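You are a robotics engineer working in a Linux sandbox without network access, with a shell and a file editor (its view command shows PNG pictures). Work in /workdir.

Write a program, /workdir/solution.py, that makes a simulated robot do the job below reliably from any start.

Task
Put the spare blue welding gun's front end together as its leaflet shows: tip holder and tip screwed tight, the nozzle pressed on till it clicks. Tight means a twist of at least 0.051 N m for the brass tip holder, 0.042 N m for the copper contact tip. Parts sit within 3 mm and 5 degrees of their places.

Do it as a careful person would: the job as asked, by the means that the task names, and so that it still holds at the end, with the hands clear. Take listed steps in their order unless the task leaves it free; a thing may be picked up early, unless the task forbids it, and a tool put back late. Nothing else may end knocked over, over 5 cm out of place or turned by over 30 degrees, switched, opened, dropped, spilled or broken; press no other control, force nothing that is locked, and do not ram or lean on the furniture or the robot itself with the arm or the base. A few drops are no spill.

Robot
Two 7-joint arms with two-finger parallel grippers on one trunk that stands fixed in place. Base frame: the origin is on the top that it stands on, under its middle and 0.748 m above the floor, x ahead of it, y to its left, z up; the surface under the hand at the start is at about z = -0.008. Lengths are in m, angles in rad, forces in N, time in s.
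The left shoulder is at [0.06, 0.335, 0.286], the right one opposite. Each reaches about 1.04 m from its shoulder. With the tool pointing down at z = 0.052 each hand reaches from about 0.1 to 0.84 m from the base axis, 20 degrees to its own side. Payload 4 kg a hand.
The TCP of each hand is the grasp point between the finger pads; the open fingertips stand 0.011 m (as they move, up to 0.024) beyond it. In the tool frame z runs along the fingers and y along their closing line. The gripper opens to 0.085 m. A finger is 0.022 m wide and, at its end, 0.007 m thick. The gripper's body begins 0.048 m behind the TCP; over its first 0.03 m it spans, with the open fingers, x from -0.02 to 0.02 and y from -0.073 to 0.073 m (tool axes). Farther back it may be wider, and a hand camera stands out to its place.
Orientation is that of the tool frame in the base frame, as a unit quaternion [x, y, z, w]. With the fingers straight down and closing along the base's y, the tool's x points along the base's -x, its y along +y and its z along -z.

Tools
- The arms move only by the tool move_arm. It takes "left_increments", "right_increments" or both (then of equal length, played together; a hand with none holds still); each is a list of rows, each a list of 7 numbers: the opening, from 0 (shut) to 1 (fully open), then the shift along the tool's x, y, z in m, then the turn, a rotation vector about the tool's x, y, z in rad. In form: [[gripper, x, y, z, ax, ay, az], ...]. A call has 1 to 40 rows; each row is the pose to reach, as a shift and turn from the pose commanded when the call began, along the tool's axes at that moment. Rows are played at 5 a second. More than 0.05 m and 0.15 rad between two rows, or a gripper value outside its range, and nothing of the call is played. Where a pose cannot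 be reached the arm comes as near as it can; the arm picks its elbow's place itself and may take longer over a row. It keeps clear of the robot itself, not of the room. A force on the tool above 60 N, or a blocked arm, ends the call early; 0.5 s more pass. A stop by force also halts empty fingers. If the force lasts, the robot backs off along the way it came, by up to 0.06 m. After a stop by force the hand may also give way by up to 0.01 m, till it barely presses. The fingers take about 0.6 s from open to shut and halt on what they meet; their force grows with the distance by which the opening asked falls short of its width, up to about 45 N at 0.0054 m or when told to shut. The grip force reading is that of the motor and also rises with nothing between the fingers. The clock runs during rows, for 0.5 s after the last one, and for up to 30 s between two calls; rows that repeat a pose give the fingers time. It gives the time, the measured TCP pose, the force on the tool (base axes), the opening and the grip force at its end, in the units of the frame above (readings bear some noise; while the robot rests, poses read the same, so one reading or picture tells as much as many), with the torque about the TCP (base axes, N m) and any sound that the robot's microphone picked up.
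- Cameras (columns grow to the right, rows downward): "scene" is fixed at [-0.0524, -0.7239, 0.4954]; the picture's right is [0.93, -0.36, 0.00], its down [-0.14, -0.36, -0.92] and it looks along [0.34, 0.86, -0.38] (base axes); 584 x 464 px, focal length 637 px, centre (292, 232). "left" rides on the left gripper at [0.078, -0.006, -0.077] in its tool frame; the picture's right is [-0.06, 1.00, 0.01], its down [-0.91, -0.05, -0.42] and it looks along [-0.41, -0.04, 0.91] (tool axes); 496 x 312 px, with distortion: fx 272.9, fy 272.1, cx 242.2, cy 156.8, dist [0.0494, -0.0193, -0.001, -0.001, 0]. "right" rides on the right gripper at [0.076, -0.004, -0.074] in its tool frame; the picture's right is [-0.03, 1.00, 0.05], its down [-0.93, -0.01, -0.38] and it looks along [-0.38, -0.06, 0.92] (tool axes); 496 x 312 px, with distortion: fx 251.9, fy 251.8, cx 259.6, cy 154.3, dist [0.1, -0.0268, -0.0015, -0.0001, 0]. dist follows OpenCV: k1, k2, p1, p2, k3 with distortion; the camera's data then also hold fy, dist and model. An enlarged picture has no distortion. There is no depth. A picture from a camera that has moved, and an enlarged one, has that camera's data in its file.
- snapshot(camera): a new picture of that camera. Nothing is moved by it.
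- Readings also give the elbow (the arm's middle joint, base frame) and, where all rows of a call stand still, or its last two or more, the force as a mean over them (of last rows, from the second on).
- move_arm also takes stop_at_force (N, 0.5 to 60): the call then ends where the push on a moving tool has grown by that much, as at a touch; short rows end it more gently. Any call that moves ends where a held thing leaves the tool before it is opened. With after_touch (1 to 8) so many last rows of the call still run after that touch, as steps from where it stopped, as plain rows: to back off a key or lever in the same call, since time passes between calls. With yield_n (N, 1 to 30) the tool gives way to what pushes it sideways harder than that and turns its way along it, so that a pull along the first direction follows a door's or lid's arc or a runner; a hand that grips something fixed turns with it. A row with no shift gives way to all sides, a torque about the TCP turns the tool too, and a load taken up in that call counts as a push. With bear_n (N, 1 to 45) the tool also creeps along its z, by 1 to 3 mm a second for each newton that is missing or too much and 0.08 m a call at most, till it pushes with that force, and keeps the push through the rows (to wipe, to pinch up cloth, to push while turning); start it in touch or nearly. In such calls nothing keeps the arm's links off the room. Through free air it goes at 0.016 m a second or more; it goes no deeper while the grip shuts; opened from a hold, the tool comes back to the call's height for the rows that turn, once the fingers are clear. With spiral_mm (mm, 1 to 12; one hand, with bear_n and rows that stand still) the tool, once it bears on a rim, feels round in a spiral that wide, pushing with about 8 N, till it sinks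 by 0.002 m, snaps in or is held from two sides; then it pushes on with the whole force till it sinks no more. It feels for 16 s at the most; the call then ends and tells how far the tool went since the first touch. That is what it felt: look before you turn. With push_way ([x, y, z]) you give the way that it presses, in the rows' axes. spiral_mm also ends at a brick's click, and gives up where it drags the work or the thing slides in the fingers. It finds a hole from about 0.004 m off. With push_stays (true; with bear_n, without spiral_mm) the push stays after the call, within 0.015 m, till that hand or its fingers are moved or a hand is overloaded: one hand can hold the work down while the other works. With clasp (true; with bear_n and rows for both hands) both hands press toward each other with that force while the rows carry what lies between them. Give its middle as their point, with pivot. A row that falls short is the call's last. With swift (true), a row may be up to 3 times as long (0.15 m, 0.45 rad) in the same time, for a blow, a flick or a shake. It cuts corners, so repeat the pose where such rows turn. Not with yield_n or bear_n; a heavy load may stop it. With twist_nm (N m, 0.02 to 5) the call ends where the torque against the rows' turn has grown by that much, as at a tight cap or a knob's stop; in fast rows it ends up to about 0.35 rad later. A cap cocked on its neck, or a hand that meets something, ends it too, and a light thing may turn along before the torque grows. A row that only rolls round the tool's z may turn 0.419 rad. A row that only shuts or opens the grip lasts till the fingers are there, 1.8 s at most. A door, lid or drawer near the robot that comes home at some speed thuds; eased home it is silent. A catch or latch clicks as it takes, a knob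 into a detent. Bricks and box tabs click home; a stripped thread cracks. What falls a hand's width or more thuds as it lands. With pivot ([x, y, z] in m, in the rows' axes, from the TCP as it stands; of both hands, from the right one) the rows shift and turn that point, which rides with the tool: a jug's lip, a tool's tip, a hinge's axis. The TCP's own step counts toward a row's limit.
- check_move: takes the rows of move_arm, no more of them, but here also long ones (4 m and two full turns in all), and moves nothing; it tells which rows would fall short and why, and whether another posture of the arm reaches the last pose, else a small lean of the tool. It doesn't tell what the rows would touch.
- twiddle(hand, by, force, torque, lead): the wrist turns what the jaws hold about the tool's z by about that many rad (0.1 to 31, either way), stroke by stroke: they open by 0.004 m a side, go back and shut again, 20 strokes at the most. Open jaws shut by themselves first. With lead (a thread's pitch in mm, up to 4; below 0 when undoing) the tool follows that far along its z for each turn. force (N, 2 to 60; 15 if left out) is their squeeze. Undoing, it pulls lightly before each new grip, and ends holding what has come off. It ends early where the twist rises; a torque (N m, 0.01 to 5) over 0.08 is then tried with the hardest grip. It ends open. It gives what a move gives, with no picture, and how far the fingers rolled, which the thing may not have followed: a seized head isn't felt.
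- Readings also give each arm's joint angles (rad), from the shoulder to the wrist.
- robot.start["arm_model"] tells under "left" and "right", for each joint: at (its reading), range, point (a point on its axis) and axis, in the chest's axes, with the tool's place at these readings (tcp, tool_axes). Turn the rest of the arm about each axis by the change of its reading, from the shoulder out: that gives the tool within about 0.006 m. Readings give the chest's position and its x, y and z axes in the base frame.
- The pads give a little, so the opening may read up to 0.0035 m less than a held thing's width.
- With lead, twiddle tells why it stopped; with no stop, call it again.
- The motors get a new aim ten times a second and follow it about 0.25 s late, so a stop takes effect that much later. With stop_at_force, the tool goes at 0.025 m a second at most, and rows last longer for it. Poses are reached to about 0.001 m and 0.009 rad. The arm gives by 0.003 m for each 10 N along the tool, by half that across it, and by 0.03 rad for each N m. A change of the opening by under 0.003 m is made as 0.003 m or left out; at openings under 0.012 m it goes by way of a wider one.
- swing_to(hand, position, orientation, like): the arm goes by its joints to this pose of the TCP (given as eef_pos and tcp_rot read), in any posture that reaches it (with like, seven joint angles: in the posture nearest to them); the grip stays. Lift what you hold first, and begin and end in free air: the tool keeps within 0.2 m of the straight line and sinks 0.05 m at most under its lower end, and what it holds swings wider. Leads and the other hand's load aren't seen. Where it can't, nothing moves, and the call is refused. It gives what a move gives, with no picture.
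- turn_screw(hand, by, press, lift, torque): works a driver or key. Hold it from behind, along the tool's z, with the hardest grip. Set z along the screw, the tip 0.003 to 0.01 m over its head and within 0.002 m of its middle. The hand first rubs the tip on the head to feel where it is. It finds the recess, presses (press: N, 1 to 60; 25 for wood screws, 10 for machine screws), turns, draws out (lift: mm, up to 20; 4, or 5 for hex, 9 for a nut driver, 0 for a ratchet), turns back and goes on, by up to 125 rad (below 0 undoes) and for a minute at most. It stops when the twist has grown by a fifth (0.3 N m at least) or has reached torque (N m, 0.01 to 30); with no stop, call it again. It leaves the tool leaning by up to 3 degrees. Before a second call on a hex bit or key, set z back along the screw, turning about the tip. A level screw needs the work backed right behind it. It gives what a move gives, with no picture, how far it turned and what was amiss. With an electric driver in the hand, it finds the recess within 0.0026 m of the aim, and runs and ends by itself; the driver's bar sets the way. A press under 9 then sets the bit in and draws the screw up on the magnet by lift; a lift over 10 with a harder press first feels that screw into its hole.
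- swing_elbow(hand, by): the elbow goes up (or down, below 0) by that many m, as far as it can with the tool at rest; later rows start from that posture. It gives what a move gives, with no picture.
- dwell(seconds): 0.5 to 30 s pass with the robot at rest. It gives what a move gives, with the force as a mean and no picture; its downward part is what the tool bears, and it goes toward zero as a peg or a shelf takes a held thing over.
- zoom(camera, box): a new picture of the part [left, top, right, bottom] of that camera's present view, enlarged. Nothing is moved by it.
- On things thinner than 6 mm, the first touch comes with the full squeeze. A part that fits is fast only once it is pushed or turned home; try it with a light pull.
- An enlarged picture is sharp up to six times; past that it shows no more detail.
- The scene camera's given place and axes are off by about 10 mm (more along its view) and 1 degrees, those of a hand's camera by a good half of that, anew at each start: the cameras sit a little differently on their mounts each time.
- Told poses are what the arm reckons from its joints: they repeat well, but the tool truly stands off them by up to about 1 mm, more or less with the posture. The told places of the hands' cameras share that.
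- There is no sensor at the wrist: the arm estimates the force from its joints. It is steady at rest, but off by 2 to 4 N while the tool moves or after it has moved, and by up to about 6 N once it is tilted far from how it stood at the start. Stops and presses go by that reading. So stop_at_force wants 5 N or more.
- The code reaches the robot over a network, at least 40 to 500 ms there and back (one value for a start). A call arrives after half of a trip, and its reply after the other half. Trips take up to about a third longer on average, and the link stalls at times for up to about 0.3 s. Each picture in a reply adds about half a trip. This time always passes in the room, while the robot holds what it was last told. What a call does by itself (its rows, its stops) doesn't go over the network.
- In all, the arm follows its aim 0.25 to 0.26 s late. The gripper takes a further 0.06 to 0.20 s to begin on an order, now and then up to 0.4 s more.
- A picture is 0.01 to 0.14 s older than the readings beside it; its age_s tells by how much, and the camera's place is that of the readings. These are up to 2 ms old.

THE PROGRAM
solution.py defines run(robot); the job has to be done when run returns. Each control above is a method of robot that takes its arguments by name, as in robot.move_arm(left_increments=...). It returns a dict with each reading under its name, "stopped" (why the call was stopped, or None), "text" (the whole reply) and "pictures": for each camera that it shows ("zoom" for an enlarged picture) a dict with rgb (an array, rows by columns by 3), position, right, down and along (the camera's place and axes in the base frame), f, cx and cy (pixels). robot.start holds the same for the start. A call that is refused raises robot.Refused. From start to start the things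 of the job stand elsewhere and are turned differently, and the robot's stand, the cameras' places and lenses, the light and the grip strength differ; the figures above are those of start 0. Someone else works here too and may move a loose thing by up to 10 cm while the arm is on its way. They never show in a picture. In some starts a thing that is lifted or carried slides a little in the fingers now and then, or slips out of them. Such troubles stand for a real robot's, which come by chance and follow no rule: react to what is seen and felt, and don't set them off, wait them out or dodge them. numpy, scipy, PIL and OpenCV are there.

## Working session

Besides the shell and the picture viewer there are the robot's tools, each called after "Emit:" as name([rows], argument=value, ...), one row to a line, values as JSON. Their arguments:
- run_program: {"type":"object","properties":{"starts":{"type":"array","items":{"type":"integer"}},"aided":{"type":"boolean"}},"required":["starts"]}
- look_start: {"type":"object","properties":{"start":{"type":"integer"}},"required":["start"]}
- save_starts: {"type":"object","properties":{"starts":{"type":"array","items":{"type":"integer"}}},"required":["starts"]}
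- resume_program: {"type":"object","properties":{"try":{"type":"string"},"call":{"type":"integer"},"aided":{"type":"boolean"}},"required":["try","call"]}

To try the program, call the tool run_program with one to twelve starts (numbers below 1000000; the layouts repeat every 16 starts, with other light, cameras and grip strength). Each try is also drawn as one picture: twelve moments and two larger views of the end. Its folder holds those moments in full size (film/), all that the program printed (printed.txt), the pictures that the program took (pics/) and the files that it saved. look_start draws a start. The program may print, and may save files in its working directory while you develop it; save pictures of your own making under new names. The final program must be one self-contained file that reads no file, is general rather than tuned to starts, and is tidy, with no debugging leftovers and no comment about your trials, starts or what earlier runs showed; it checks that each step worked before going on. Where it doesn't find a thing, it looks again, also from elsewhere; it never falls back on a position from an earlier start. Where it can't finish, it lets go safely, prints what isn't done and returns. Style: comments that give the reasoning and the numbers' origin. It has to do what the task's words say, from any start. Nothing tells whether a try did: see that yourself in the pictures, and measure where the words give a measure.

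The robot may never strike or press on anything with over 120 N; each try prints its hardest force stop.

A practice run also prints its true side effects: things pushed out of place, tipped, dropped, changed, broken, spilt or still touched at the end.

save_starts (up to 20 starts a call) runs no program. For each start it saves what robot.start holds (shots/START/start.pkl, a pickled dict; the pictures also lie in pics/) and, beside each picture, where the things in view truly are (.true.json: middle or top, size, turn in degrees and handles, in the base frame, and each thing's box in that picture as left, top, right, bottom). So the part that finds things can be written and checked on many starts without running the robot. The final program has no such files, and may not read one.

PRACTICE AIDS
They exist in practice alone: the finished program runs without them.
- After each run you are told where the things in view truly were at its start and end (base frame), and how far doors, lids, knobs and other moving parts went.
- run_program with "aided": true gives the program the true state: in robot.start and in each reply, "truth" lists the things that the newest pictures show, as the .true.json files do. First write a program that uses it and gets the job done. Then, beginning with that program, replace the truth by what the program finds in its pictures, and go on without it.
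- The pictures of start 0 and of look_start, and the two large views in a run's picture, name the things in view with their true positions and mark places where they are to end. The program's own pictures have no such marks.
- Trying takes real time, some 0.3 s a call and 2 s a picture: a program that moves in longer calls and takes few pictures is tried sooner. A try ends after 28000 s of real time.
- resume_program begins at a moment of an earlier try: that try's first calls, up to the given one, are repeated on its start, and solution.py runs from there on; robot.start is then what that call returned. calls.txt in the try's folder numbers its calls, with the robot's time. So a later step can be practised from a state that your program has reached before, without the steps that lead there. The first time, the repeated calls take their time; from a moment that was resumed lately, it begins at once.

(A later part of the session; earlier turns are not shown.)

```bash
cd /workdir && wc -l src/*.py && cat dev/mk.sh && cat src/p1*.py src/p2*.py
```

```text
  382 src/p1_base.py
   73 src/p2_kit.py
  252 src/p3_hand.py
  271 src/p4_bench.py
  108 src/p5_gun.py
  183 src/p6_survey.py
  192 src/p7_grasp.py
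  343 src/p8_job.py
 1804 total
#!/bin/bash
# mk.sh [script...] : build solution.py from src + dbg + scripts
cd /workdir; cat src/p*.py dev/dbg.py "$@" > solution.py; python3 -m py_compile solution.py
"""Assemble the front end of the spare welding gun."""
import re
from dataclasses import dataclass, replace
from functools import cached_property
from itertools import product

import cv2
import numpy as np
from scipy import ndimage
from scipy.spatial import cKDTree
from scipy.spatial.transform import Rotation

MM = 1e-3
AHEAD, _, UP = np.eye(3)


class Trouble(Exception):
    """A step did not work out; the text says what was seen or felt."""


class Lost(Trouble):
    """The part isn't where it was taken to be; place is where to look for it first."""

    def __init__(self, text, place):
        super().__init__(text)
        self.place = place


# ---------------------------------------------------------------- geometry

def unit(v):
    return v / np.maximum(np.linalg.norm(v, axis=-1, keepdims=True), 1e-12)


def turn(vector):
    return Rotation.from_rotvec(vector).as_matrix()


def turn_vector(matrix):
    return Rotation.from_matrix(matrix).as_rotvec()


def heading(angle):
    """Level unit vector(s) at this azimuth."""
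    angle = np.asarray(angle, float)
    return np.stack([np.cos(angle), np.sin(angle), 0 * angle], -1)


def azimuth_of(v):
    return np.arctan2(v[1], v[0])


def angle_between(a, b):
    return np.arccos(np.clip(unit(a) @ unit(b), -1, 1))


def frame_round(axis):
    """Some right-handed frame whose z is the axis."""
    x = unit(np.cross([0, 1.0, 0] if abs(axis[2]) > 0.9 else UP, axis))
    return np.c_[x, np.cross(axis, x), axis]


def axes_near(axis, reach, step):
    """The axis tilted by up to reach to all sides."""
    return turn(grid(span(reach, step), span(reach, step), [0]) @ frame_round(axis).T) @ axis


def tool_frame(azimuth, lean=0.0):
    """Fingers down, the camera's side toward azimuth; lean > 0 lifts that side."""
    return turn(UP * azimuth) @ turn([0, -lean, 0]) @ np.diag([1.0, -1.0, -1.0])


def grid(*ranges):
    """All combinations of the given values, one per row."""
    return np.stack(np.meshgrid(*ranges, indexing='ij'), -1).reshape(-1, len(ranges)).astype(float)


def span(reach, step):
    """Values from -reach to reach that include zero."""
    count = int(round(reach / step))
    return np.arange(-count, count + 1) * step


def sample(image, uv):
    """Bilinear look-up at any array of pixel places; zero outside the image."""
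    flat = np.nan_to_num(np.asarray(uv, np.float32).reshape(-1, 2), nan=-9.0)
    rows = np.vstack([flat, np.zeros((-len(flat) % 1024 or 1024, 2), np.float32)])
    values = cv2.remap(image, rows.reshape(-1, 1024, 2), None, cv2.INTER_LINEAR)
    return values.reshape(-1, *image.shape[2:])[:len(flat)].reshape(*np.shape(uv)[:-1], *image.shape[2:])


@dataclass(frozen=True)
class Pose:
    """Where a turned part is: the middle of its lower end, and its axis from there."""
    foot: np.ndarray
    axis: np.ndarray

    def at(self, height):
        return self.foot + self.axis * height

    def seen_from(self, position, rotation):
        return Pose((self.foot - position) @ rotation, self.axis @ rotation)

    def carried_by(self, position, rotation):
        return Pose(position + rotation @ self.foot, rotation @ self.axis)


class Solid:
    """A turned body, given by (radius, height) corners of its outside and of its bore."""

    def __init__(self, outer, bore=(), scale=MM):
        self.outer = np.array(outer, float) * scale
        self.bore = np.array(bore, float).reshape(-1, 2) * scale
        self.radius = self.outer[:, 0].max()
        self.height = self.outer[-1, 1]

    def scaled(self, factor):
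        return Solid(self.outer, self.bore, factor)

    def radius_at(self, height):
        return np.interp(height, self.outer[:, 1], self.outer[:, 0], left=0, right=0)

    def _hides(self, points, eye):
        steps = np.r_[np.arange(0.3, 4, 0.3), np.arange(4, 60, 1.5)] * MM
        ray = points[:, None] + steps[None, :, None] * unit(eye - points)[:, None]
        r, z, skin = np.hypot(ray[..., 0], ray[..., 1]), ray[..., 2], 0.03 * MM
        inside = (r < self.radius_at(z) - skin) & (z > self.outer[0, 1] + skin) & (z < self.height - skin)
        if len(self.bore):
            inside &= r > np.interp(z, self.bore[:, 1], self.bore[:, 0], left=0, right=0) + skin
        return inside.any(1)

    def outline(self, eye, step=0.6 * MM):
        """Points and tangents of the rims and flanks that an eye sees, all in the body's frame."""
        points, tangents = [], []
        for r, z in np.vstack([self.outer, self.bore]):
            out = heading(np.linspace(0, 2 * np.pi, int(2 * np.pi * r / step) + 1, endpoint=False))
            points.append(out * r + UP * z)
            tangents.append(np.cross(UP, out))
        for (r0, z0), (r1, z1) in zip(self.outer, self.outer[1:]):
            slope = (r1 - r0) / max(z1 - z0, 1e-9)
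            graze = (r0 + slope * (eye[2] - z0)) / max(np.hypot(*eye[:2]), 1e-9)
            if z1 - z0 > 1.6 * MM and abs(graze) < 1:
                rise = np.arange(step / 2, z1 - z0, step)[:, None]
                for out in heading(azimuth_of(eye) + np.array([-1, 1]) * np.arccos(graze)):
                    points.append(out * (r0 + slope * rise) + UP * (z0 + rise))
                    tangents.append(np.tile(out * slope + UP, (len(rise), 1)))
        points, tangents = np.vstack(points), np.vstack(tangents)
        shown = ~self._hides(points, eye)
        return points[shown], tangents[shown]

    def placed_outline(self, pose, eye):
        frame = frame_round(pose.axis)
        points, tangents = self.outline((eye - pose.foot) @ frame)
        return pose.foot + points @ frame.T, tangents @ frame.T

    def wall(self, pose):
        """Points in the middle of the wall: from any side, the picture shows the body's colour there."""
        heights = np.linspace(0.25, 0.95, 5) * self.height
        inner = np.interp(heights, self.bore[:, 1], self.bore[:, 0]) if len(self.bore) else 0
        radii = (self.radius_at(heights) + inner) / 2
        points = radii[:, None, None] * heading(np.arange(12) * np.pi / 6) + heights[:, None, None] * UP
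        return pose.foot + points.reshape(-1, 3) @ frame_round(pose.axis).T

    def crown(self, pose):
        """Points on the side of a ring that faces up."""
        if pose.axis[2] < 0.7:
            return pose.at(np.linspace(0.15, 0.85, 24)[:, None] * self.height) + UP * self.radius
        circle = heading(np.arange(24) * np.pi / 12) @ frame_round(pose.axis).T
        return pose.at(self.height) + circle * (self.outer[-1, 0] + self.bore[-1, 0]) / 2

    def middle_height(self, rise):
        """How high its middle is when it rests on a floor and its axis has this upward part."""
        return (self.outer[:, 0] * np.sqrt(max(1 - rise ** 2, 0)) - (self.outer[:, 1] - self.height / 2) * rise).max()

    @cached_property
    def templates(self):
        """Outline points and tangents for eyes over +x, every 5 degrees from the axis.

        Each has 64 points, spread evenly as that eye sees them and sorted round the middle.
        """
        table = []
        for angle in np.radians(np.arange(2.5, 180, 5)):
            middle, facing = UP * self.height / 2, turn([0, angle, 0])
            points, tangents = self.outline(middle + 0.3 * facing[:, 2])
            flat = (points - middle) @ facing[:, :2]
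            gaps = np.where(np.linalg.norm(tangents @ facing[:, :2], axis=1) > 0.3, np.inf, 0)
            picked = []
            for _ in range(64):
                picked.append(gaps.argmax())
                gaps = np.minimum(gaps, np.linalg.norm(flat - flat[picked[-1]], axis=1))
            picked.sort(key=lambda index: azimuth_of(flat[index]))
            table.append((points[picked], tangents[picked]))
        return np.array(table, np.float32)


# ---------------------------------------------------------------- pictures

class View:
    """An undistorted picture with its camera's pose."""

    def __init__(self, picture, position, rotation, grey):
        self.rgb, self.grey = picture['rgb'], grey
        self.f, self.centre = picture['f'], np.array([picture['cx'], picture['cy']]) - 0.5
        self.size = np.array(self.rgb.shape[1::-1])
        self.position, self.rotation = position, rotation
        self._fields = {}

    @cached_property
    def tints(self):
        """Lightness, redness and yellowness: logarithms, against the grey of the finger pads."""
        logs = np.log(cv2.GaussianBlur(self.rgb.astype(np.float32), (0, 0), 1.0) / self.grey + 0.08)
        return (logs @ np.array([[1 / 3, 1 / 3, 1 / 3], [1, -1, 0], [0, 1, -1]]).T).astype(np.float32)

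    @cached_property
    def slopes(self):
        """Gradients of brightness and two colour differences, in units of the picture's grain."""
        mix = np.array([[1 / 3, 1 / 3, 1 / 3], [1, -1, 0], [0.5, 0.5, -1]], np.float32)
        image = cv2.GaussianBlur(self.rgb.astype(np.float32) @ mix.T, (0, 0), 1.0)
        gx, gy = cv2.Sobel(image, -1, 1, 0) / 8, cv2.Sobel(image, -1, 0, 1) / 8
        fine = gx - cv2.GaussianBlur(gx, (0, 0), 3.0)
        grain = np.maximum(1.48 * np.median(np.abs(fine), axis=(0, 1)), [0.35, 0.2, 0.2]).astype(np.float32)
        return gx / grain, gy / grain

    def edge_field(self, blur):
        """Edge direction as a doubled angle; its length nears 1 on any edge well over the grain."""
        blur = max(0.5, round(2 * blur) / 2)
        if blur not in self._fields:
            gx, gy = self.slopes
            xx, yy, xy = (cv2.GaussianBlur((a * b).sum(2), (0, 0), 0.6) for a, b in ((gx, gx), (gy, gy), (gx, gy)))
            # Dividing by the strongest edge nearby keeps the ridge of a glaring edge as thin as any other.
            level = cv2.dilate(xx + yy, np.ones((5, 5), np.uint8)) + 30
            field = cv2.GaussianBlur(np.dstack([xx - yy, 2 * xy]) / level[..., None], (0, 0), blur)
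            self._fields[blur] = field * np.float32(np.hypot(1.1, blur) / 1.1)
        return self._fields[blur]

    def project(self, points):
        seen = (points - self.position) @ self.rotation
        return self.centre + self.f * seen[..., :2] / np.maximum(seen[..., 2:], 1e-3)

    def shows(self, points, margin=0.0):
        uv = self.project(points)
        return ((uv > margin) & (uv < self.size - 1 - margin)).all(-1)

    def rays(self, uv):
        uv = np.asarray(uv, float)
        return np.concatenate([(uv - self.centre) / self.f, np.ones_like(uv[..., :1])], -1) @ self.rotation.T

    def on_level(self, uv, z):
        """Where the rays of these pixels meet the level plane at z."""
        rays = self.rays(uv)
        return self.position + rays * ((z - self.position[2]) / np.minimum(rays[..., 2], -1e-3))[..., None]

    def pixels_per_metre(self, point):
        return self.f / max((point - self.position) @ self.rotation[:, 2], 0.02)

    def normals(self, points, tangents):
        along = unit(self.project(points + 1e-4 * tangents) - self.project(points))
        return np.stack([-along[..., 1], along[..., 0]], -1)

    def agreement(self, uv, normals, blur):
        """For each pixel place: about 1 on an edge with that normal, 0 on none, -1 on one across it."""
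        field = sample(self.edge_field(blur), uv)
        nx, ny = normals[..., 0], normals[..., 1]
        return np.clip(field[..., 0] * (nx * nx - ny * ny) + field[..., 1] * 2 * nx * ny, -1, 1)

    def nearest_edges(self, uv, normals, reach):
        """Distance along each normal to the likeliest edge within about reach pixels, and its weight."""
        steps = np.arange(-np.ceil(reach) - 1, np.ceil(reach) + 1.1, 0.5)
        places = uv[:, None] + steps[None, :, None] * normals[:, None]
        gx, gy = (sample(slope, places) for slope in self.slopes)
        nx, ny = normals[:, None, :1], normals[:, None, 1:]
        across = np.linalg.norm(gx * nx + gy * ny, axis=2)
        along = np.linalg.norm(gy * nx - gx * ny, axis=2)
        middle = across[:, 2:-2]
        peak = (middle >= across[:, 1:-3]) & (middle > across[:, 3:-1])
        peak &= (middle > 4) & (middle > 1.5 * along[:, 2:-2])
        merit = peak * np.sqrt(middle) * np.exp(-(steps[2:-2] / reach) ** 2)
        row, best = np.arange(len(uv)), merit.argmax(1) + 2
        before, top, after = (across[row, best + k] for k in (-2, 0, 2))
        offset = steps[best] + np.clip(0.5 * (after - before) / np.maximum(2 * top - before - after, 1e-6), -0.5, 0.5)
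        return offset, peak.any(1) * np.minimum(top / 15, 1)


def in_all(views, points, margin):
    return np.all([view.shows(points, margin) for view in views], 0)


def outline_scores(solid, view, feet, axes, slack):
    """How well the picture's edges follow the solid at many poses at once (0 to 1); slack is in m."""
    axes = np.broadcast_to(axes, feet.shape)
    toward = unit(view.position - feet - axes * solid.height / 2)
    side = unit(np.cross(axes, toward))
    frames = (np.stack([np.cross(side, axes), side, axes], 1) @ view.rotation).astype(np.float32)
    origins = ((feet - view.position) @ view.rotation).astype(np.float32)
    bins = np.minimum(np.degrees(np.arccos(np.clip((toward * axes).sum(1), -1, 1))) // 5, 35).astype(int)
    blur = slack * view.pixels_per_metre(feet.mean(0))
    scores = []
    for k in range(0, len(feet), 2000):
        batch = slice(k, k + 2000)
        points = solid.templates[bins[batch], 0] @ frames[batch] + origins[batch, None]
        tangents = solid.templates[bins[batch], 1] @ frames[batch]
        flat = points[..., :2] / np.maximum(points[..., 2:], 1e-3)
        along = unit(tangents[..., :2] - flat * tangents[..., 2:])
        normals = np.stack([-along[..., 1], along[..., 0]], -1)
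        sectors = view.agreement(view.centre + view.f * flat, normals, blur).reshape(-1, 8, 8).mean(2)
        # A thing that is there has edges all round; a chance fit has them on one or two sides.
        scores.append(sectors.mean(1) - 0.5 * sectors.std(1))
    return np.concatenate(scores)


def best_pose(solid, views, middles, axes, slack):
    """Of all these middles with all these axes, the pose whose outline fits the views best, and its score."""
    axes, middles = np.repeat(axes, len(middles), 0), np.tile(middles, (len(axes), 1))
    feet = middles - axes * solid.height / 2
    scores = np.mean([outline_scores(solid, view, feet, axes, slack) for view in views], 0)
    best = scores.argmax()
    return Pose(feet[best], axes[best]), float(scores[best])


def peaks(places, scores, apart, count):
    """Indices of the highest scores whose places lie that far apart."""
    scores, picked = np.array(scores, float), []
    while len(picked) < count and len(scores) and scores.max() > -np.inf:
        picked.append(scores.argmax())
        scores[np.linalg.norm((places - places[picked[-1]])[:, :2], axis=1) < apart] = -np.inf
    return picked


def fit_edges(outline_of, views, spread, reaches):
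    """Robust least squares of a model's outline on the pictures' edges.

    outline_of(x, view) gives the outline's points and tangents for parameters x, and a function that
    moves these points by a small change of x. x starts at zero and is held there as loosely as spread
    says. reaches (m) are the search widths of the rounds. Gives x and the share of the outline that
    lies on edges.
    """
    spread = np.array(spread, float)
    x = np.zeros(len(spread))
    for reach in reaches:
        stiffness, pull, supports = np.eye(len(x)), -x / spread, []
        for view in views:
            points, tangents, moved = outline_of(x, view)
            uv, normals = view.project(points), view.normals(points, tangents)
            pixels = max(reach * view.pixels_per_metre(points.mean(0)), 1.5)
            offset, weight = view.nearest_edges(uv, normals, pixels)
            shown = max(view.shows(points, 2).sum(), len(points) / 5)
            supports.append(np.sum((weight > 0) & (np.abs(offset) < 0.6 * pixels)) / shown)
            # Neighbouring points err alike, so ten of them count as one measurement good to a pixel.
            weight = 0.1 * weight / (1 + (3 * offset / pixels) ** 2) * 10 / pixels
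            rates = np.array([((view.project(moved(step)) - uv) * normals).sum(1) * 1e3
                              for step in np.diag(spread) * 1e-3])
            stiffness += (rates * weight) @ rates.T
            pull += (rates * weight) @ offset
        x = x + np.linalg.solve(stiffness, pull) * spread
    return x, float(np.mean(supports))


FINE = np.array([1.0, 0.7, 0.5, 0.35, 0.25, 0.2, 0.2]) * MM


def fit_solid(solid, views, pose, shift=(3 * MM,) * 3, tilt=1e-6, size=1e-6, above=-1.0, flanks=True):
    """Refine a pose on the edges. Gives the pose, the size factor and the share of outline found.

    shift, tilt and size say how free each is. Only the outline above that height on the solid counts,
    and without flanks only its rims.
    """
    sideways = frame_round(pose.axis)[:, :2]

    def pose_of(x):
        axis = turn(sideways @ x[3:5]) @ pose.axis
        return Pose(pose.at(solid.height / 2) + x[:3] - axis * solid.height / 2 * (1 + x[5]), axis)

    def outline_of(x, view):
        points, tangents = solid.scaled(1 + x[5]).placed_outline(pose_of(x), view.position)
        counted = ((points - pose_of(x).foot) @ pose.axis > above) & (flanks | (np.abs(tangents @ pose.axis) < 0.5))
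        points, tangents = points[counted], tangents[counted]
        arms = points - pose.at(solid.height / 2) - x[:3]
        return points, tangents, lambda d: points + d[:3] + np.cross(sideways @ d[3:5], arms) + d[5] * arms

    x, support = fit_edges(outline_of, views, [*shift, tilt, tilt, size], FINE)
    return pose_of(x), 1 + x[5], support


# ---------------------------------------------------------------- the kit
# Profiles are in mm, measured in enlarged pictures. The whole kit comes a few percent larger or
# smaller; that one factor is measured on the gun's neck. Heights on the gun count from its flange.

NECK = Solid([(12.43, -4), (12.43, 0), (5.92, 0), (5.92, 38.8), (4.7, 40.3), (3.93, 40.3), (3.93, 47.4), (3, 49)])
FLANGE_HEIGHT = 115.4 * MM
BOARD_SIDE, BOARD_HEIGHT, PEG_HEIGHT, PLATE_HEIGHT = 150 * MM, 14 * MM, 6 * MM, 5 * MM


def ring(outer, bore, height):
    return Solid([(outer - 0.4, 0), (outer, 0.4), (outer, height - 0.4), (outer - 0.4, height)],
                 [(bore + 0.8, 0), (bore, 0.8), (bore, height - 0.8), (bore + 0.8, height)])


@dataclass(frozen=True, eq=False)
class Part:
    name: str
    solid: Solid
    colour: tuple          # ranges of its lightness (against the bench), redness and yellowness; see View.tints
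    seat: float            # height of its foot on the gun when it is home
    flank: tuple           # the straight stretch of its side that the pads may hold
    keep: float = -9.0     # the pads stay above this height on it, clear of its collar and of the gun
    proud: float = 0.0     # how much higher than home it rests before it is screwed or pressed
    reversible: bool = False
    coiled: bool = False
    ceramic: bool = False
    clicks: bool = False
    sunk: float = 0.0      # how deep it stands in the board
    pitch: float = 0.0     # of its thread, mm
    torque: float = 0.0    # to tighten it with, N m

    def scaled(self, factor):
        mm = factor * MM
        return replace(self, solid=self.solid.scaled(factor), seat=self.seat * mm, proud=self.proud * mm,
                       flank=tuple(h * mm for h in self.flank), keep=self.keep * mm, sunk=self.sunk * mm)


# In the leaflet's order. The torques are twice the least that counts as tight, as the arm only
# estimates them; the holder gets the higher one, so that tightening the tip doesn't move it.
KIT = (
    Part('heat shield', ring(13.5, 6.4, 14), ((-1.6, 0), (-0.06, 0.03), (-0.14, 0.03)),
         seat=0, flank=(0.5, 13.5), reversible=True),
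    Part('insulator', ring(9.5, 6.4, 12), ((-1.4, 0), (0.6, 1.4), (-0.25, 0.45)),
         seat=14, flank=(0.5, 11.5), reversible=True),
    Part('spring', Solid([(8.7, 0), (8.7, 13)], [(6.8, 0), (6.8, 13)]), ((-1.1, 0.3), (-0.04, 0.15), (-0.1, 0.17)),
         seat=26, flank=(0.5, 12.5), reversible=True, coiled=True),
    Part('tip holder', Solid([(9.5, 0), (9.5, 3.5), (9, 4), (6.4, 4), (6.4, 27), (5.45, 28)],
                             [(5, 0), (4.2, 0.8), (3.3, 27.3), (3.95, 28)]), ((-1, 0.8), (0, 0.3), (0.42, 1.1)),
         seat=40.5, flank=(5, 26.5), keep=6.5, proud=5.2, pitch=1.25, torque=0.11),
    Part('diffuser', ring(9.5, 6.8, 20), ((0.05, 1.2), (-0.04, 0.06), (-0.07, 0.1)),
         seat=44.5, flank=(0.5, 19.5), reversible=True, ceramic=True),
    Part('contact tip', Solid([(2.2, 0), (3, 0.8), (3, 7), (5, 7), (5, 25.7), (2.8, 31)]),
         ((-1.5, 0.4), (0.42, 1.1), (0.38, 1.8)),
         seat=61.4, flank=(8, 25.5), keep=8, proud=3.7, sunk=7, pitch=1.0, torque=0.085),
    Part('nozzle', Solid([(12.5, 0), (12.5, 58.5), (9.25, 81)], [(10, 0), (10, 58), (7.25, 81)]),
         ((-1.4, 1.2), (-0.06, 0.3), (-0.12, 0.45)), seat=14, flank=(22, 58), keep=18, proud=14.6, clicks=True),
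)


def stacked(base, part, height):
    """The outside of base with a part slipped over it, its foot at that height."""
    low, high = height + part.sunk, height + part.solid.height
    own = part.solid.outer[part.solid.outer[:, 1] >= part.sunk - 1e-6] + [0, height]
    corners = [base.outer[base.outer[:, 1] < low - 0.05 * MM], [[base.radius_at(low - 0.05 * MM), low]], own]
    if base.height > high + 0.5 * MM:
        corners += [[[base.radius_at(high + 0.05 * MM), high]], base.outer[base.outer[:, 1] > high + 0.05 * MM]]
        bore = base.bore
    else:
        bore = part.solid.bore[-2:] + [0, height]
    corners = np.vstack(corners)
    return Solid(corners[corners[:, 0] > 0], bore, 1.0)
```

```bash
cd /workdir && cat src/p3*.py src/p4*.py
```

```text
# ---------------------------------------------------------------- the hands
FULL_OPENING = 85 * MM
WRIST = 0.31    # from the TCP back to the joint that bends the wrist


def fingertip(width):
    """How far the fingertips stand beyond the TCP: they swing on 57 mm links, 24 mm out at the most."""
    return 24.2 * MM - 57.2 * MM + np.sqrt((57.2 * MM) ** 2 - (width / 2 - 5.75 * MM) ** 2)


def pad_outline(width):
    """The pads' straight edges that face the hand's camera, in the tool frame.

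    The corners (mm from the inner face and from the fingertip) were measured in enlarged pictures:
    the grey flank's four sides, then the rubber's end and its far side.
    """
    flank = [(11.7, 1.53, -38.1), (11.44, 1.58, -3.8), (11.44, 6.64, -3.8), (11.7, 6.59, -38.1)]
    edges = [(flank[k - 1], flank[k], 24 if k % 2 else 12) for k in range(4)]
    edges += [((11.42, 0.02, -0.56), (-10.44, 0.02, -0.72), 16), ((-10.42, 0.02, -4), (-10.16, -0.03, -38.2), 24)]
    points = np.vstack([a + np.linspace(0.12, 0.88, n)[:, None] * np.subtract(b, a) for a, b, n in edges])
    points = points * MM + [0, width / 2, fingertip(width)]
    tangents = np.vstack([np.tile(unit(np.subtract(b, a)), (n, 1)) for a, b, n in edges])
    return np.vstack([points, points * [1, -1, 1]]), np.vstack([tangents, tangents * [1, -1, 1]])


def told_camera(picture):
    left, _, right = np.linalg.svd(np.c_[picture['right'], picture['down'], picture['along']])
    return np.array(picture['position']), left @ right


class Link:
    """The robot, its latest readings, and the sounds that it has picked up."""

    def __init__(self, robot):
        self.robot, self.readings, self.sounds = robot, robot.start, ''

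    def call(self, control, **arguments):
        try:
            self.readings = getattr(self.robot, control)(**arguments)
        except self.robot.Refused as refusal:
            raise Trouble(f'{control} was refused: {refusal}') from None
        self.sounds += str(self.readings.get('heard') or '')
        return self.readings


class Hand:
    """One arm with its gripper and camera."""

    def __init__(self, link, name):
        self.link, self.name = link, name
        start = link.robot.start
        model, chest = start['arm_model'][name], np.array(start['chest axes'])
        self.rest, self.limits = np.array(model['at']), np.array(model['range'])
        self.joint_points = start['chest position'] + np.array(model['point']) @ chest
        self.joint_axes = unit(np.array(model['axis']) @ chest)
        self.rest_pose = (start['chest position'] + np.array(model['tcp']) @ chest,
                          (np.array(model['tool_axes']) @ chest).T)
        self.shoulder, self.denied = self.joint_points[1], []    # denied: poses that the arm failed to get to
        self.opening, self.aim, self.load, self.grey = self.width, self.pose, None, np.ones(3)
        self.lens = start['pictures'].get(name) or link.robot.snapshot(camera=name)['pictures'][name]
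        position, rotation = self.pose
        eye, axes = told_camera(self.lens)
        self.told_mount = self.mount = ((eye - position) @ rotation, rotation.T @ axes)

    def reading(self, key):
        return np.array(self.link.readings[f'{self.name}_{key}'], float)

    @property
    def pose(self):
        return self.reading('eef_pos'), Rotation.from_quat(self.reading('tcp_rot')).as_matrix()

    @property
    def width(self):
        return float(self.reading('width'))

    # -- kinematics

    def forward(self, joints):
        """The TCP's pose at these joint angles, and each joint's point and axis."""
        rotation, shift, points, axes = np.eye(3), np.zeros(3), [], []
        turns = turn(self.joint_axes * (joints - self.rest)[:, None])
        for point, axis, joint_turn in zip(self.joint_points, self.joint_axes, turns):
            points.append(rotation @ point + shift)
            axes.append(rotation @ axis)
            shift = shift + rotation @ (point - joint_turn @ point)
            rotation = rotation @ joint_turn
        return rotation @ self.rest_pose[0] + shift, rotation @ self.rest_pose[1], np.array(points), np.array(axes)

    def posture(self, position, rotation, margin=0.08, joints=None):
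        """Joint angles for a pose with the elbow straight up, or None where a joint nears its limit.

        Always taking this posture keeps the elbow off the bench, and makes the arm's own error,
        which changes with the posture, the same when it looks at a place and when it works there.
        """
        if joints is None:
            wrist = position - WRIST * rotation[:, 2] - self.shoulder
            joints = np.array([azimuth_of(wrist) * self.joint_axes[0, 2], 0.4, 0, 1.7, 0, 1.0, 0])
            _, now, _, axes = self.forward(joints)
            joints[6] = np.arctan2(np.cross(now[:, 0], rotation[:, 0]) @ axes[6], now[:, 0] @ rotation[:, 0])
        for _ in range(30):
            place, now, points, axes = self.forward(joints)
            error = np.r_[position - place, 0.3 * turn_vector(rotation @ now.T)]
            if np.abs(error).max() < 0.2 * MM:
                joints = (joints + np.pi) % (2 * np.pi) - np.pi
                inside = (joints > self.limits[:, 0] + margin) & (joints < self.limits[:, 1] - margin)
                return joints if inside.all() else None
            rates = np.r_[np.cross(axes, place - points).T, 0.3 * axes.T]
            rates[:, 2] = 0
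            step = rates.T @ np.linalg.solve(rates @ rates.T + 1e-4 * np.eye(6), error)
            joints = joints + step / max(1, 2 * np.abs(step).max())
        return None

    def boxes(self, width, between=0.0):
        """The hand's bulk in the tool frame, one box a row: x and y limits, front z, and the room wished.

        From the fingertips back: pads, their backing, inner links, knuckles, outer links, palm, the
        gripper's base, the box opposite the camera, the camera and the wrist (mm, from pictures).
        Every box runs back to the wrist joint, so it also covers the way in along the fingers.
        between is the width that stays free between the pads as they close.
        """
        half, inner, (x, y, z) = width / 2 / MM, between / 2 / MM, self.mount[0] / MM
        fingers = [(-11, 11, *sorted((side * inner, side * (half + thick))), front, wish)
                   for thick, front, wish in ((7, 24.2, 3), (13, 18, 4)) for side in (-1, 1)]
        even = [(20, half + 22, -6, 8), (14, half + 32, -14, 10), (20, half + 42, -27, 12), (21, 73, -42, 12),
                (40, 40, -96, 15)]
        odd = [(-54, 0, -35, 35, -78, 15), (0, x + 24, y - 20, y + 20, z + 3, 15), (-50, 80, -50, 50, -130, 20)]
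        return np.array(fingers + [(-a, a, -b, b, front, wish) for a, b, front, wish in even] + odd) * MM

    # -- motion

    def rows_to(self, position, rotation, step, hold):
        here, axes = self.aim
        change = np.r_[(position - here) @ axes, turn_vector(axes.T @ rotation)]
        count = max(1, np.linalg.norm(change[:3]) / step, np.linalg.norm(change[3:]) / 0.13)
        count = min(int(np.ceil(count)), 40 - hold)
        grip = float(np.clip(self.opening / FULL_OPENING, 0, 1))
        return [[grip, *(change * min(k / count, 1)).tolist()] for k in range(1, count + hold + 1)]

    def move(self, position=None, rotation=None, opening=None, step=25 * MM, hold=1, **options):
        """Go in a straight line. Rows count from the commanded pose, so that is what is kept track of."""
        position = self.aim[0] if position is None else np.array(position, float)
        rotation = self.aim[1] if rotation is None else rotation
        if opening is not None:
            self.opening = opening
        rows = self.rows_to(position, rotation, step, hold)
        reply = self.link.call('move_arm', **{f'{self.name}_increments': rows}, **options)
        strayed = np.linalg.norm(self.pose[0] - position) > 5 * MM
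        self.aim = self.pose if reply['stopped'] or strayed or 'bear_n' in options else (position, rotation)
        self.check_load()
        return reply

    def stages(self, first, last):
        """Postures that lead from the first to the last, so near each other that the tool goes almost straight.

        A plain swing would bulge far ahead, toward the wall; these are drawn back to where its ends are.
        """
        def front(joints):
            place, axes = self.forward(joints)[:2]
            return place[0] + max(-WRIST * axes[0, 2], 0)

        stages = np.linspace(first, last, int(np.abs(last - first)[:6].max() / 0.75) + 2)
        # Nearer than 0.45 m the hand would not get past its own shoulder.
        limit = max(front(first), front(last), 0.45)
        for joints in stages[1:-1]:
            place, axes = self.forward(joints)[:2]
            drawn = self.posture(place - AHEAD * max(front(joints) - limit, 0), axes, 0.0, joints)
            if drawn is not None and np.abs(drawn - joints).max() < 1.2:
                joints[:] = drawn
        return stages

    def swing(self, position, rotation):
        """Go by the joints."""
        stages = self.stages(self.reading('joint angles'), self.posture(position, rotation, margin=0.0))[1:]
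        poses = [self.forward(joints)[:2] for joints in stages[:-1]] + [(position, rotation)]
        for joints, (place, axes) in zip(stages, poses):
            reply = self.link.call('swing_to', hand=self.name, position=place.tolist(), like=joints.tolist(),
                                   orientation=Rotation.from_matrix(axes).as_quat().tolist())
            self.aim = self.pose if reply['stopped'] else (place, axes)
            self.check_load()
            if np.linalg.norm(self.pose[0] - place) > 10 * MM:
                raise Trouble('the arm was stopped on its way')

    def check_load(self):
        if self.load and self.width < self.opening + 1.2 * MM:
            self.load = None
            raise Lost('it slipped out of the fingers', self.pose[0])

    # -- camera

    def camera_at(self, position, rotation):
        return position + rotation @ self.mount[0], rotation @ self.mount[1]

    def stand_off(self, target, rotation, distance, row=-0.2):
        """The TCP position from which the camera sees target, a little off its axis, away from the fingers."""
        eye, axes = self.camera_at(np.zeros(3), rotation)
        return target - eye - distance * axes @ unit(np.array([0, row, 1.0]))

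    def look(self, target, reach):
        """A picture that shows at least reach (m) all round target, as far as the lens allows."""
        eye, axes = self.camera_at(*self.pose)
        seen, size = (target - eye) @ axes, np.array(self.lens['rgb'].shape[1::-1], float)
        half = size / 2 * np.clip(2 * reach * self.lens['f'] / seen[2] / size[1], 1 / 6, 1)
        middle = np.array([self.lens['cx'], self.lens['cy']]) + self.lens['f'] * seen[:2] / seen[2]
        middle = np.clip(middle, half, size - half)
        box = [*(middle - half).tolist(), *(middle + half).tolist()]
        picture = self.link.robot.zoom(camera=self.name, box=box)['pictures']['zoom']
        eye, axes = told_camera(picture)
        rotation = axes @ self.told_mount[1].T
        return View(picture, *self.camera_at(eye - rotation @ self.told_mount[0], rotation), self.grey)

    def calibrate(self):
        """Find the camera's true seat, and its colour cast, from its view of the grey finger pads.

        The told seat is off by a centimetre or two, but the parts have under a millimetre of play.
        Tells whether the pads' outline was found.
        """
        views = {}
        for width, reach in ((20 * MM, 30 * MM), (50 * MM, 34 * MM), (FULL_OPENING, 50 * MM)):
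            self.move(opening=width, hold=5)
            views[self.look(self.pose[0] + self.pose[1] @ [0.005, 0, 0.005], reach)] = self.width
        mount, support = fit_mount(views, self.told_mount)
        if support > 0.7:
            view, width = next(iter(views.items()))
            self.mount = view.position, view.rotation = mount
            flanks = grid([11 * MM], np.array([-1, 1]) * (width / 2 + 4 * MM), np.arange(-8, 18) * MM)
            self.grey = np.median(sample(view.rgb.astype(np.float32), view.project(flanks[view.shows(flanks)])), 0)
        return support > 0.7


def fit_mount(views, told):
    """The camera's pose in the tool frame that lays the pads' outline on these views (view: opening)."""
    eye, axes = told
    for shifts, blur in ((grid(span(30, 1.5), span(24, 1), span(48, 2)), 2.5),
                         (grid(span(5, 0.5), span(1, 0.25), span(10, 0.5)), 1.0)):
        eyes, total = eye + shifts * MM, 0
        for view, width in views.items():
            view.position, view.rotation = eye, axes
            points, tangents = (a[::4] for a in pad_outline(width))
            uv = view.project(points + (eye - eyes)[:, None])
            total = total + view.agreement(uv, view.normals(points, tangents), blur).mean(1)
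        eye = eyes[total.argmax()]
    for view in views:
        view.position = eye

    def outline_of(x, view):
        points, tangents = (a @ turn(x[3:]).T for a in pad_outline(views[view]))
        return points + x[:3], tangents, lambda d: points + x[:3] + d[:3] + np.cross(d[3:], points)

    x, support = fit_edges(outline_of, views, [5 * MM] * 3 + [0.03] * 3, FINE)
    return ((eye - x[:3]) @ turn(x[3:]), turn(x[3:]).T @ axes), support


# ---------------------------------------------------------------- the bench
GRAZE = 1 * MM    # floors count as this much lower, since a fingertip may well brush them


def balls(points, radius):
    """Obstacles are kept as rows of x, y, z and a radius."""
    return np.c_[points, np.broadcast_to(radius, len(points))]


def rod(start, end, radius):
    count = int(np.linalg.norm(np.subtract(end, start)) / (0.4 * radius)) + 2
    return balls(np.linspace(start, end, count), radius)


def skin(solid, pose):
    """Points all over a turned body, 3 mm apart or less."""
    heights = np.arange(solid.outer[0, 1], solid.height, 3 * MM)
    rims = np.vstack([solid.outer, solid.bore, np.c_[solid.radius_at(heights), heights]])
    points = rims[:, None, :1] * heading(np.arange(24) * np.pi / 12) + rims[:, None, 1:] * UP
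    return pose.foot + points.reshape(-1, 3) @ frame_round(pose.axis).T


@dataclass(frozen=True)
class Slab:
    """A flat block on the bench: the middle of its top, its turn and its half sides."""
    top: np.ndarray
    azimuth: float
    half: np.ndarray

    def outside(self, points):
        """How far points lie beyond its sides, seen from above; below zero over it."""
        return (np.abs((points - self.top) @ turn(UP * self.azimuth))[..., :2] - self.half).max(-1)

    def rim(self, count=100):
        corners = np.array([(1, 1, 0), (-1, 1, 0), (-1, -1, 0), (1, -1, 0), (1, 1, 0)]) * [*self.half, 0]
        corners = self.top + corners @ turn(UP * self.azimuth).T
        points = np.linspace(corners[:-1], corners[1:], count, endpoint=False)
        return points.reshape(-1, 3), np.tile(unit(np.diff(corners, axis=0)), (count, 1))

    def fitted(self, views):
        """The slab shifted onto the edges in these views, and the share of its rim that lies on edges."""
        def outline_of(x, view):
            points, tangents = Slab(self.top + x[:3], self.azimuth + x[3], self.half).rim()
            return points, tangents, lambda d: points + d[:3] + np.cross(UP * d[3], points - self.top)

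        x, support = fit_edges(outline_of, views, [2 * MM, 2 * MM, 0.5 * MM, 0.01], np.array([2.5, 2, 1.5, 1.5]) * MM)
        return Slab(self.top + x[:3] * [1, 1, 0], self.azimuth + x[3], self.half), support

    def surface(self):
        inner = grid(span(self.half[0] - 5 * MM, 9 * MM), span(self.half[1] - 5 * MM, 9 * MM), [0])
        return np.vstack([self.rim()[0], self.top + inner @ turn(UP * self.azimuth).T])


class Bench:
    """What has been seen: the gun, the board, the loose parts and whatever else stands about."""

    def __init__(self, neck, scale, handle):
        self.neck, self.scale = neck, scale
        self.level = neck.foot[2] - FLANGE_HEIGHT * scale
        # A bare wall shows no edges to measure. It rises some 0.44 m behind the gun, so the hands stop short of that.
        self.limit = neck.foot[0] + 0.37
        self.stack = NECK.scaled(scale)
        self.loose = [part.scaled(scale) for part in KIT]
        self.places, self.board = {}, None
        self.setbacks = {part: [] for part in self.loose}    # places where a part could not be had
        self.clutter, self.seen = np.zeros((0, 3)), np.zeros((0, 3))
        self.backward = unit((handle - neck.foot) * [1, 1, 0])
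        # The search for the parts starts from the bench in front of the gun.
        self.middle = (neck.foot - 0.1 * self.backward) * [1, 1, 0] + UP * self.level

        def at(back, down):
            return neck.foot + (self.backward * back - UP * down) * scale * MM

        # Swan neck, handle and clamp (mm back from the flange and down), and the plate that they stand on.
        self.gun = np.vstack([rod(at(0, 8), at(2, 17), 8 * MM), rod(at(2, 17), at(12, 29), 8 * MM),
                              rod(at(12, 29), at(50, 48), 8 * MM), rod(at(60, 53), at(142, 92), 22 * MM)])
        self.plate = Slab(at(67, 0) + UP * (PLATE_HEIGHT - FLANGE_HEIGHT) * scale, azimuth_of(self.backward),
                          np.array([88, 35]) * scale * MM)

    def floor_under(self, points, margin=0.0):
        """The height of whatever is there to stand on, with the slabs taken wider by margin."""
        floor = np.full(np.shape(points)[:-1], self.level)
        for slab in filter(None, (self.plate, self.board)):
            floor = np.where(slab.outside(points) < margin, slab.top[2], floor)
        return floor

    def taken(self, point):
        """Whether a known part stands or lies at this point."""
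        return any(np.linalg.norm((pose.at(height) - point)[:2]) < part.solid.radius
                   for part, pose in self.places.items() for height in np.linspace(0.2, 0.8, 4) * part.solid.height)

    def doubts(self, part, point):
        """After two setbacks at one place, the thing there may only look like the part."""
        return sum(np.linalg.norm(point - place) < 10 * MM for place in self.setbacks[part]) > 1

    def give_up(self, part, why):
        """Forget where a part is. Gives the trouble to raise."""
        self.setbacks[part].append(self.places.pop(part).at(part.solid.height / 2))
        return Lost(why, self.setbacks[part][-1])

    def take_in(self, views):
        """Replace what is known of the clutter wherever all these views reach."""
        if not views:
            return
        spots = grid(np.arange(-0.1, 1, 0.02), span(1, 0.02), [self.level])
        self.seen = np.unique(np.vstack([self.seen, spots[in_all(views, spots, 4)]]), axis=0)
        self.clutter = np.vstack([self.clutter[~in_all(views, self.clutter, 30)], edge_cloud(views, self.level)])

    def strays(self):
        """The clutter's points that none of the known things accounts for."""
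        # Heights scatter by 2 mm, and twice that on shadows and wood grain.
        floor = np.maximum(self.floor_under(self.clutter, 8 * MM), self.level + 2 * MM)
        points = self.clutter[self.clutter[:, 2] > floor + 3 * MM]
        known = [skin(self.stack, self.neck)] + [skin(part.solid, pose) for part, pose in self.places.items()]
        points = points[cKDTree(np.vstack(known) * [1, 1, 0.5]).query(points * [1, 1, 0.5])[0] > 7 * MM]
        gaps = np.linalg.norm(points[:, None] - self.gun[:, :3], axis=2) - self.gun[:, 3]
        return points[gaps.min(1, initial=1) > 6 * MM]

    def unseen(self):
        """Posts as tall as a leaflet, where the bench ahead of the robot hasn't been looked at."""
        posts = grid(np.arange(0.2, 0.85, 0.06), span(0.9, 0.06), [0])
        if not len(self.seen):
            return np.zeros((0, 4))
        gap = cKDTree(self.seen * [1, 1, 0]).query(posts)[0]
        posts = posts[(gap > 0.06) & (gap < 0.2)]
        return balls(np.vstack([posts + UP * (self.level + z) for z in (0.04, 0.11, 0.18, 0.25)]), 0.04)

    def obstacles(self, without=None):
        """Everything in the way but one part; the stack on the neck is left out with without=NECK."""
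        things = [skin(part.solid, pose) for part, pose in self.places.items() if part is not without]
        things += [slab.surface() - UP * GRAZE for slab in filter(None, (self.plate, self.board))]
        if without is not NECK:
            things.append(skin(self.stack, self.neck))
        # The cameras see less of the bench's width the higher up, so tall things count as wider.
        strays = self.strays()
        radius = 1 * MM + 0.12 * np.maximum(strays[:, 2] - self.level - 0.05, 0)
        return np.vstack([balls(np.vstack(things), 0.3 * MM), self.gun, balls(strays, radius), self.unseen()])


def bulk(hand, width, load=None):
    """The hand's boxes, and one more round the part that it holds."""
    if load is None:
        return hand.boxes(width)
    held = skin(load[0].solid, load[1])
    low, high = held.min(0), held.max(0)
    return np.vstack([hand.boxes(width), [low[0], high[0], low[1], high[1], high[2], 5 * MM]])


class Space:
    """Tells how much room a hand has among obstacles."""
    HAND_LENGTH = 0.37

    def __init__(self, obstacles, level, limit):
        self.points, self.radii = obstacles[:, :3].astype(np.float32), obstacles[:, 3]
        self.level, self.limit = level, limit

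    def room(self, boxes, position, rotation, margin=0.0):
        """The tightest gap of any box less the margin, as a share of the room wished for that box."""
        x, y, z = rotation.T.astype(np.float32) @ (self.points - position.astype(np.float32)).T
        reach = self.radii + margin + 20 * MM
        near = (z < boxes[:, 4].max() + reach) & (np.abs(y) < 0.085 + reach) & (np.abs(x - 0.02) < 0.085 + reach)
        near &= z > -self.HAND_LENGTH - reach
        x, y, z = x[near], y[near], z[near]
        x0, x1, y0, y1, front, wish = boxes.T[..., None]
        beyond = np.maximum([np.maximum(x0 - x, x - x1), np.maximum(y0 - y, y - y1), z - front], 0)
        gaps = (np.sqrt((beyond ** 2).sum(0)) - self.radii[near]).min(1, initial=1, keepdims=True)
        for (a, b, c), height in ((rotation[2], position[2] - self.level), (-rotation[0], self.limit - position[0])):
            lowest = np.minimum(a * x0, a * x1) + np.minimum(b * y0, b * y1) + np.minimum(c * front, -c * self.HAND_LENGTH)
            gaps = np.minimum(gaps, height + lowest)
        return float(((gaps - margin) / wish).min())

    def clears_forearm(self, hand, joints):
        elbow, _, wrist = hand.forward(joints)[2][3:6]
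        tall = self.points[:, 2] + self.radii > min(elbow[2], wrist[2]) - 0.07
        offsets, along = self.points[tall] - wrist, elbow - wrist
        offsets = offsets - np.clip(offsets @ along / (along @ along), 0, 1)[:, None] * along
        return bool((np.linalg.norm(offsets, axis=1) - self.radii[tall] > 0.06).all())


class Arms:
    """Both hands. One works at a time, while the other waits out at its side."""
    HIGH = 0.36    # TCP height that clears the leaflets, the tallest things here (under 0.29 m)

    def __init__(self, robot):
        self.link = Link(robot)
        self.hands = [Hand(self.link, 'left'), Hand(self.link, 'right')]
        self.bench, self.at_work = None, list(self.hands)

    def other(self, hand):
        return self.hands[hand is self.hands[0]]

    @staticmethod
    def waiting_pose(hand):
        side = np.sign(hand.shoulder[1])
        return hand.shoulder * [1, 1, 0] + 0.38 * heading(side * 1.1) + UP * 0.42, tool_frame(side * 1.1)

    def space(self, hand, without=None):
        """The bench with the robot itself: this arm's base, the waiting arm, and the post and its clamp."""
        own, other = hand.shoulder, self.other(hand).shoulder
        fixed = [rod(own * [1, 1, 0], own, 0.068), rod(other * [1, 1, 0], other + UP * 0.4, 0.068),
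                 rod([0, 0, 0], [0, 0, 0.05], 0.058), rod([0, 0, 0.08], [0.05, 0, 0.08], 0.036),
                 rod([0, 0, 0.1], [-0.1, 0, 0.7], 0.03)]
        return Space(np.vstack([self.bench.obstacles(without), *fixed]), self.bench.level - GRAZE, self.bench.limit + 0.02)

    def withdraw(self, hand):
        self.travel(hand, *self.waiting_pose(hand), alone=False)
        self.at_work = [other for other in self.at_work if other is not hand]

    def travel(self, hand, position, rotation, opening=None, alone=True):
        """Up, across and down to a pose, no higher than the things in between call for."""
        if alone:
            if self.other(hand) in self.at_work:
                self.withdraw(self.other(hand))
            self.at_work = [hand]
        if opening is not None:
            hand.move(opening=opening, hold=3)
        hand.denied.append((position, rotation))
        try:
            up, over = self.route(hand, position, rotation)
            if np.linalg.norm(up - hand.aim[0]) > 2 * MM:
                hand.move(up, hold=0)
            hand.swing(over, rotation)
            if np.linalg.norm(position - over) > 0.1 * MM:
                hand.move(position)
        except Lost:
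            hand.denied.pop()
            raise
        if np.linalg.norm(hand.pose[0] - position) > 5 * MM:
            raise Trouble('the arm fell short of its goal')
        hand.denied.pop()

    def route(self, hand, position, rotation):
        ends = (hand.aim, (position, rotation))
        if hand.posture(position, rotation, 0.0) is None:
            raise Trouble('the place is out of reach')
        if self.bench is None:
            return ends[0][0], position
        space, boxes = self.space(hand), bulk(hand, max(hand.opening, hand.width), hand.load)
        options = []
        for height in np.arange(min(ends[0][0][2], position[2]), 0.45, 0.03):
            (up, first, leaving), (over, last, arriving) = (self.way_up(hand, space, boxes, *end, height) for end in ends)
            if first is None or last is None:
                continue
            across = 1.0
            stages = hand.stages(first, last)
            for joints in np.vstack([np.linspace(a, b, int(np.abs(b - a).max() / 0.06) + 2) for a, b in zip(stages, stages[1:])]):
                place, axes = hand.forward(joints)[:2]
                # Room to spare for a part that slides in the fingers, and more in mid swing.
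                spare = 10 * MM + 0.12 * min(np.linalg.norm(place - up), np.linalg.norm(place - over), 0.2)
                across = min(across, space.room(boxes, place, axes, spare))
            options.append((min(across, 0) + min(leaving, 0) + min(arriving, 0), height, up, over))
            if across > 0:
                break
        if not options:
            raise Trouble('the arm finds no way there')
        return max(options, key=lambda option: option[:2])[2:]

    @staticmethod
    def way_up(hand, space, boxes, position, rotation, height):
        """The roomier way from a pose to that height, straight up or back along the fingers."""
        rise, best = max(height - position[2], 0), (position, None, -np.inf)
        for top in (position - rotation[:, 2] * rise / max(-rotation[2, 2], 0.6), position + UP * rise):
            top[2] = position[2] + rise
            joints = hand.posture(top, rotation, 0.0)
            if joints is not None:
                room = min(space.room(boxes, place, rotation) for place in np.linspace(top, position, int(rise / 0.02) + 1))
                if min(room, 1) >= best[2]:
                    best = top, joints, min(room, 1)
        return best
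```

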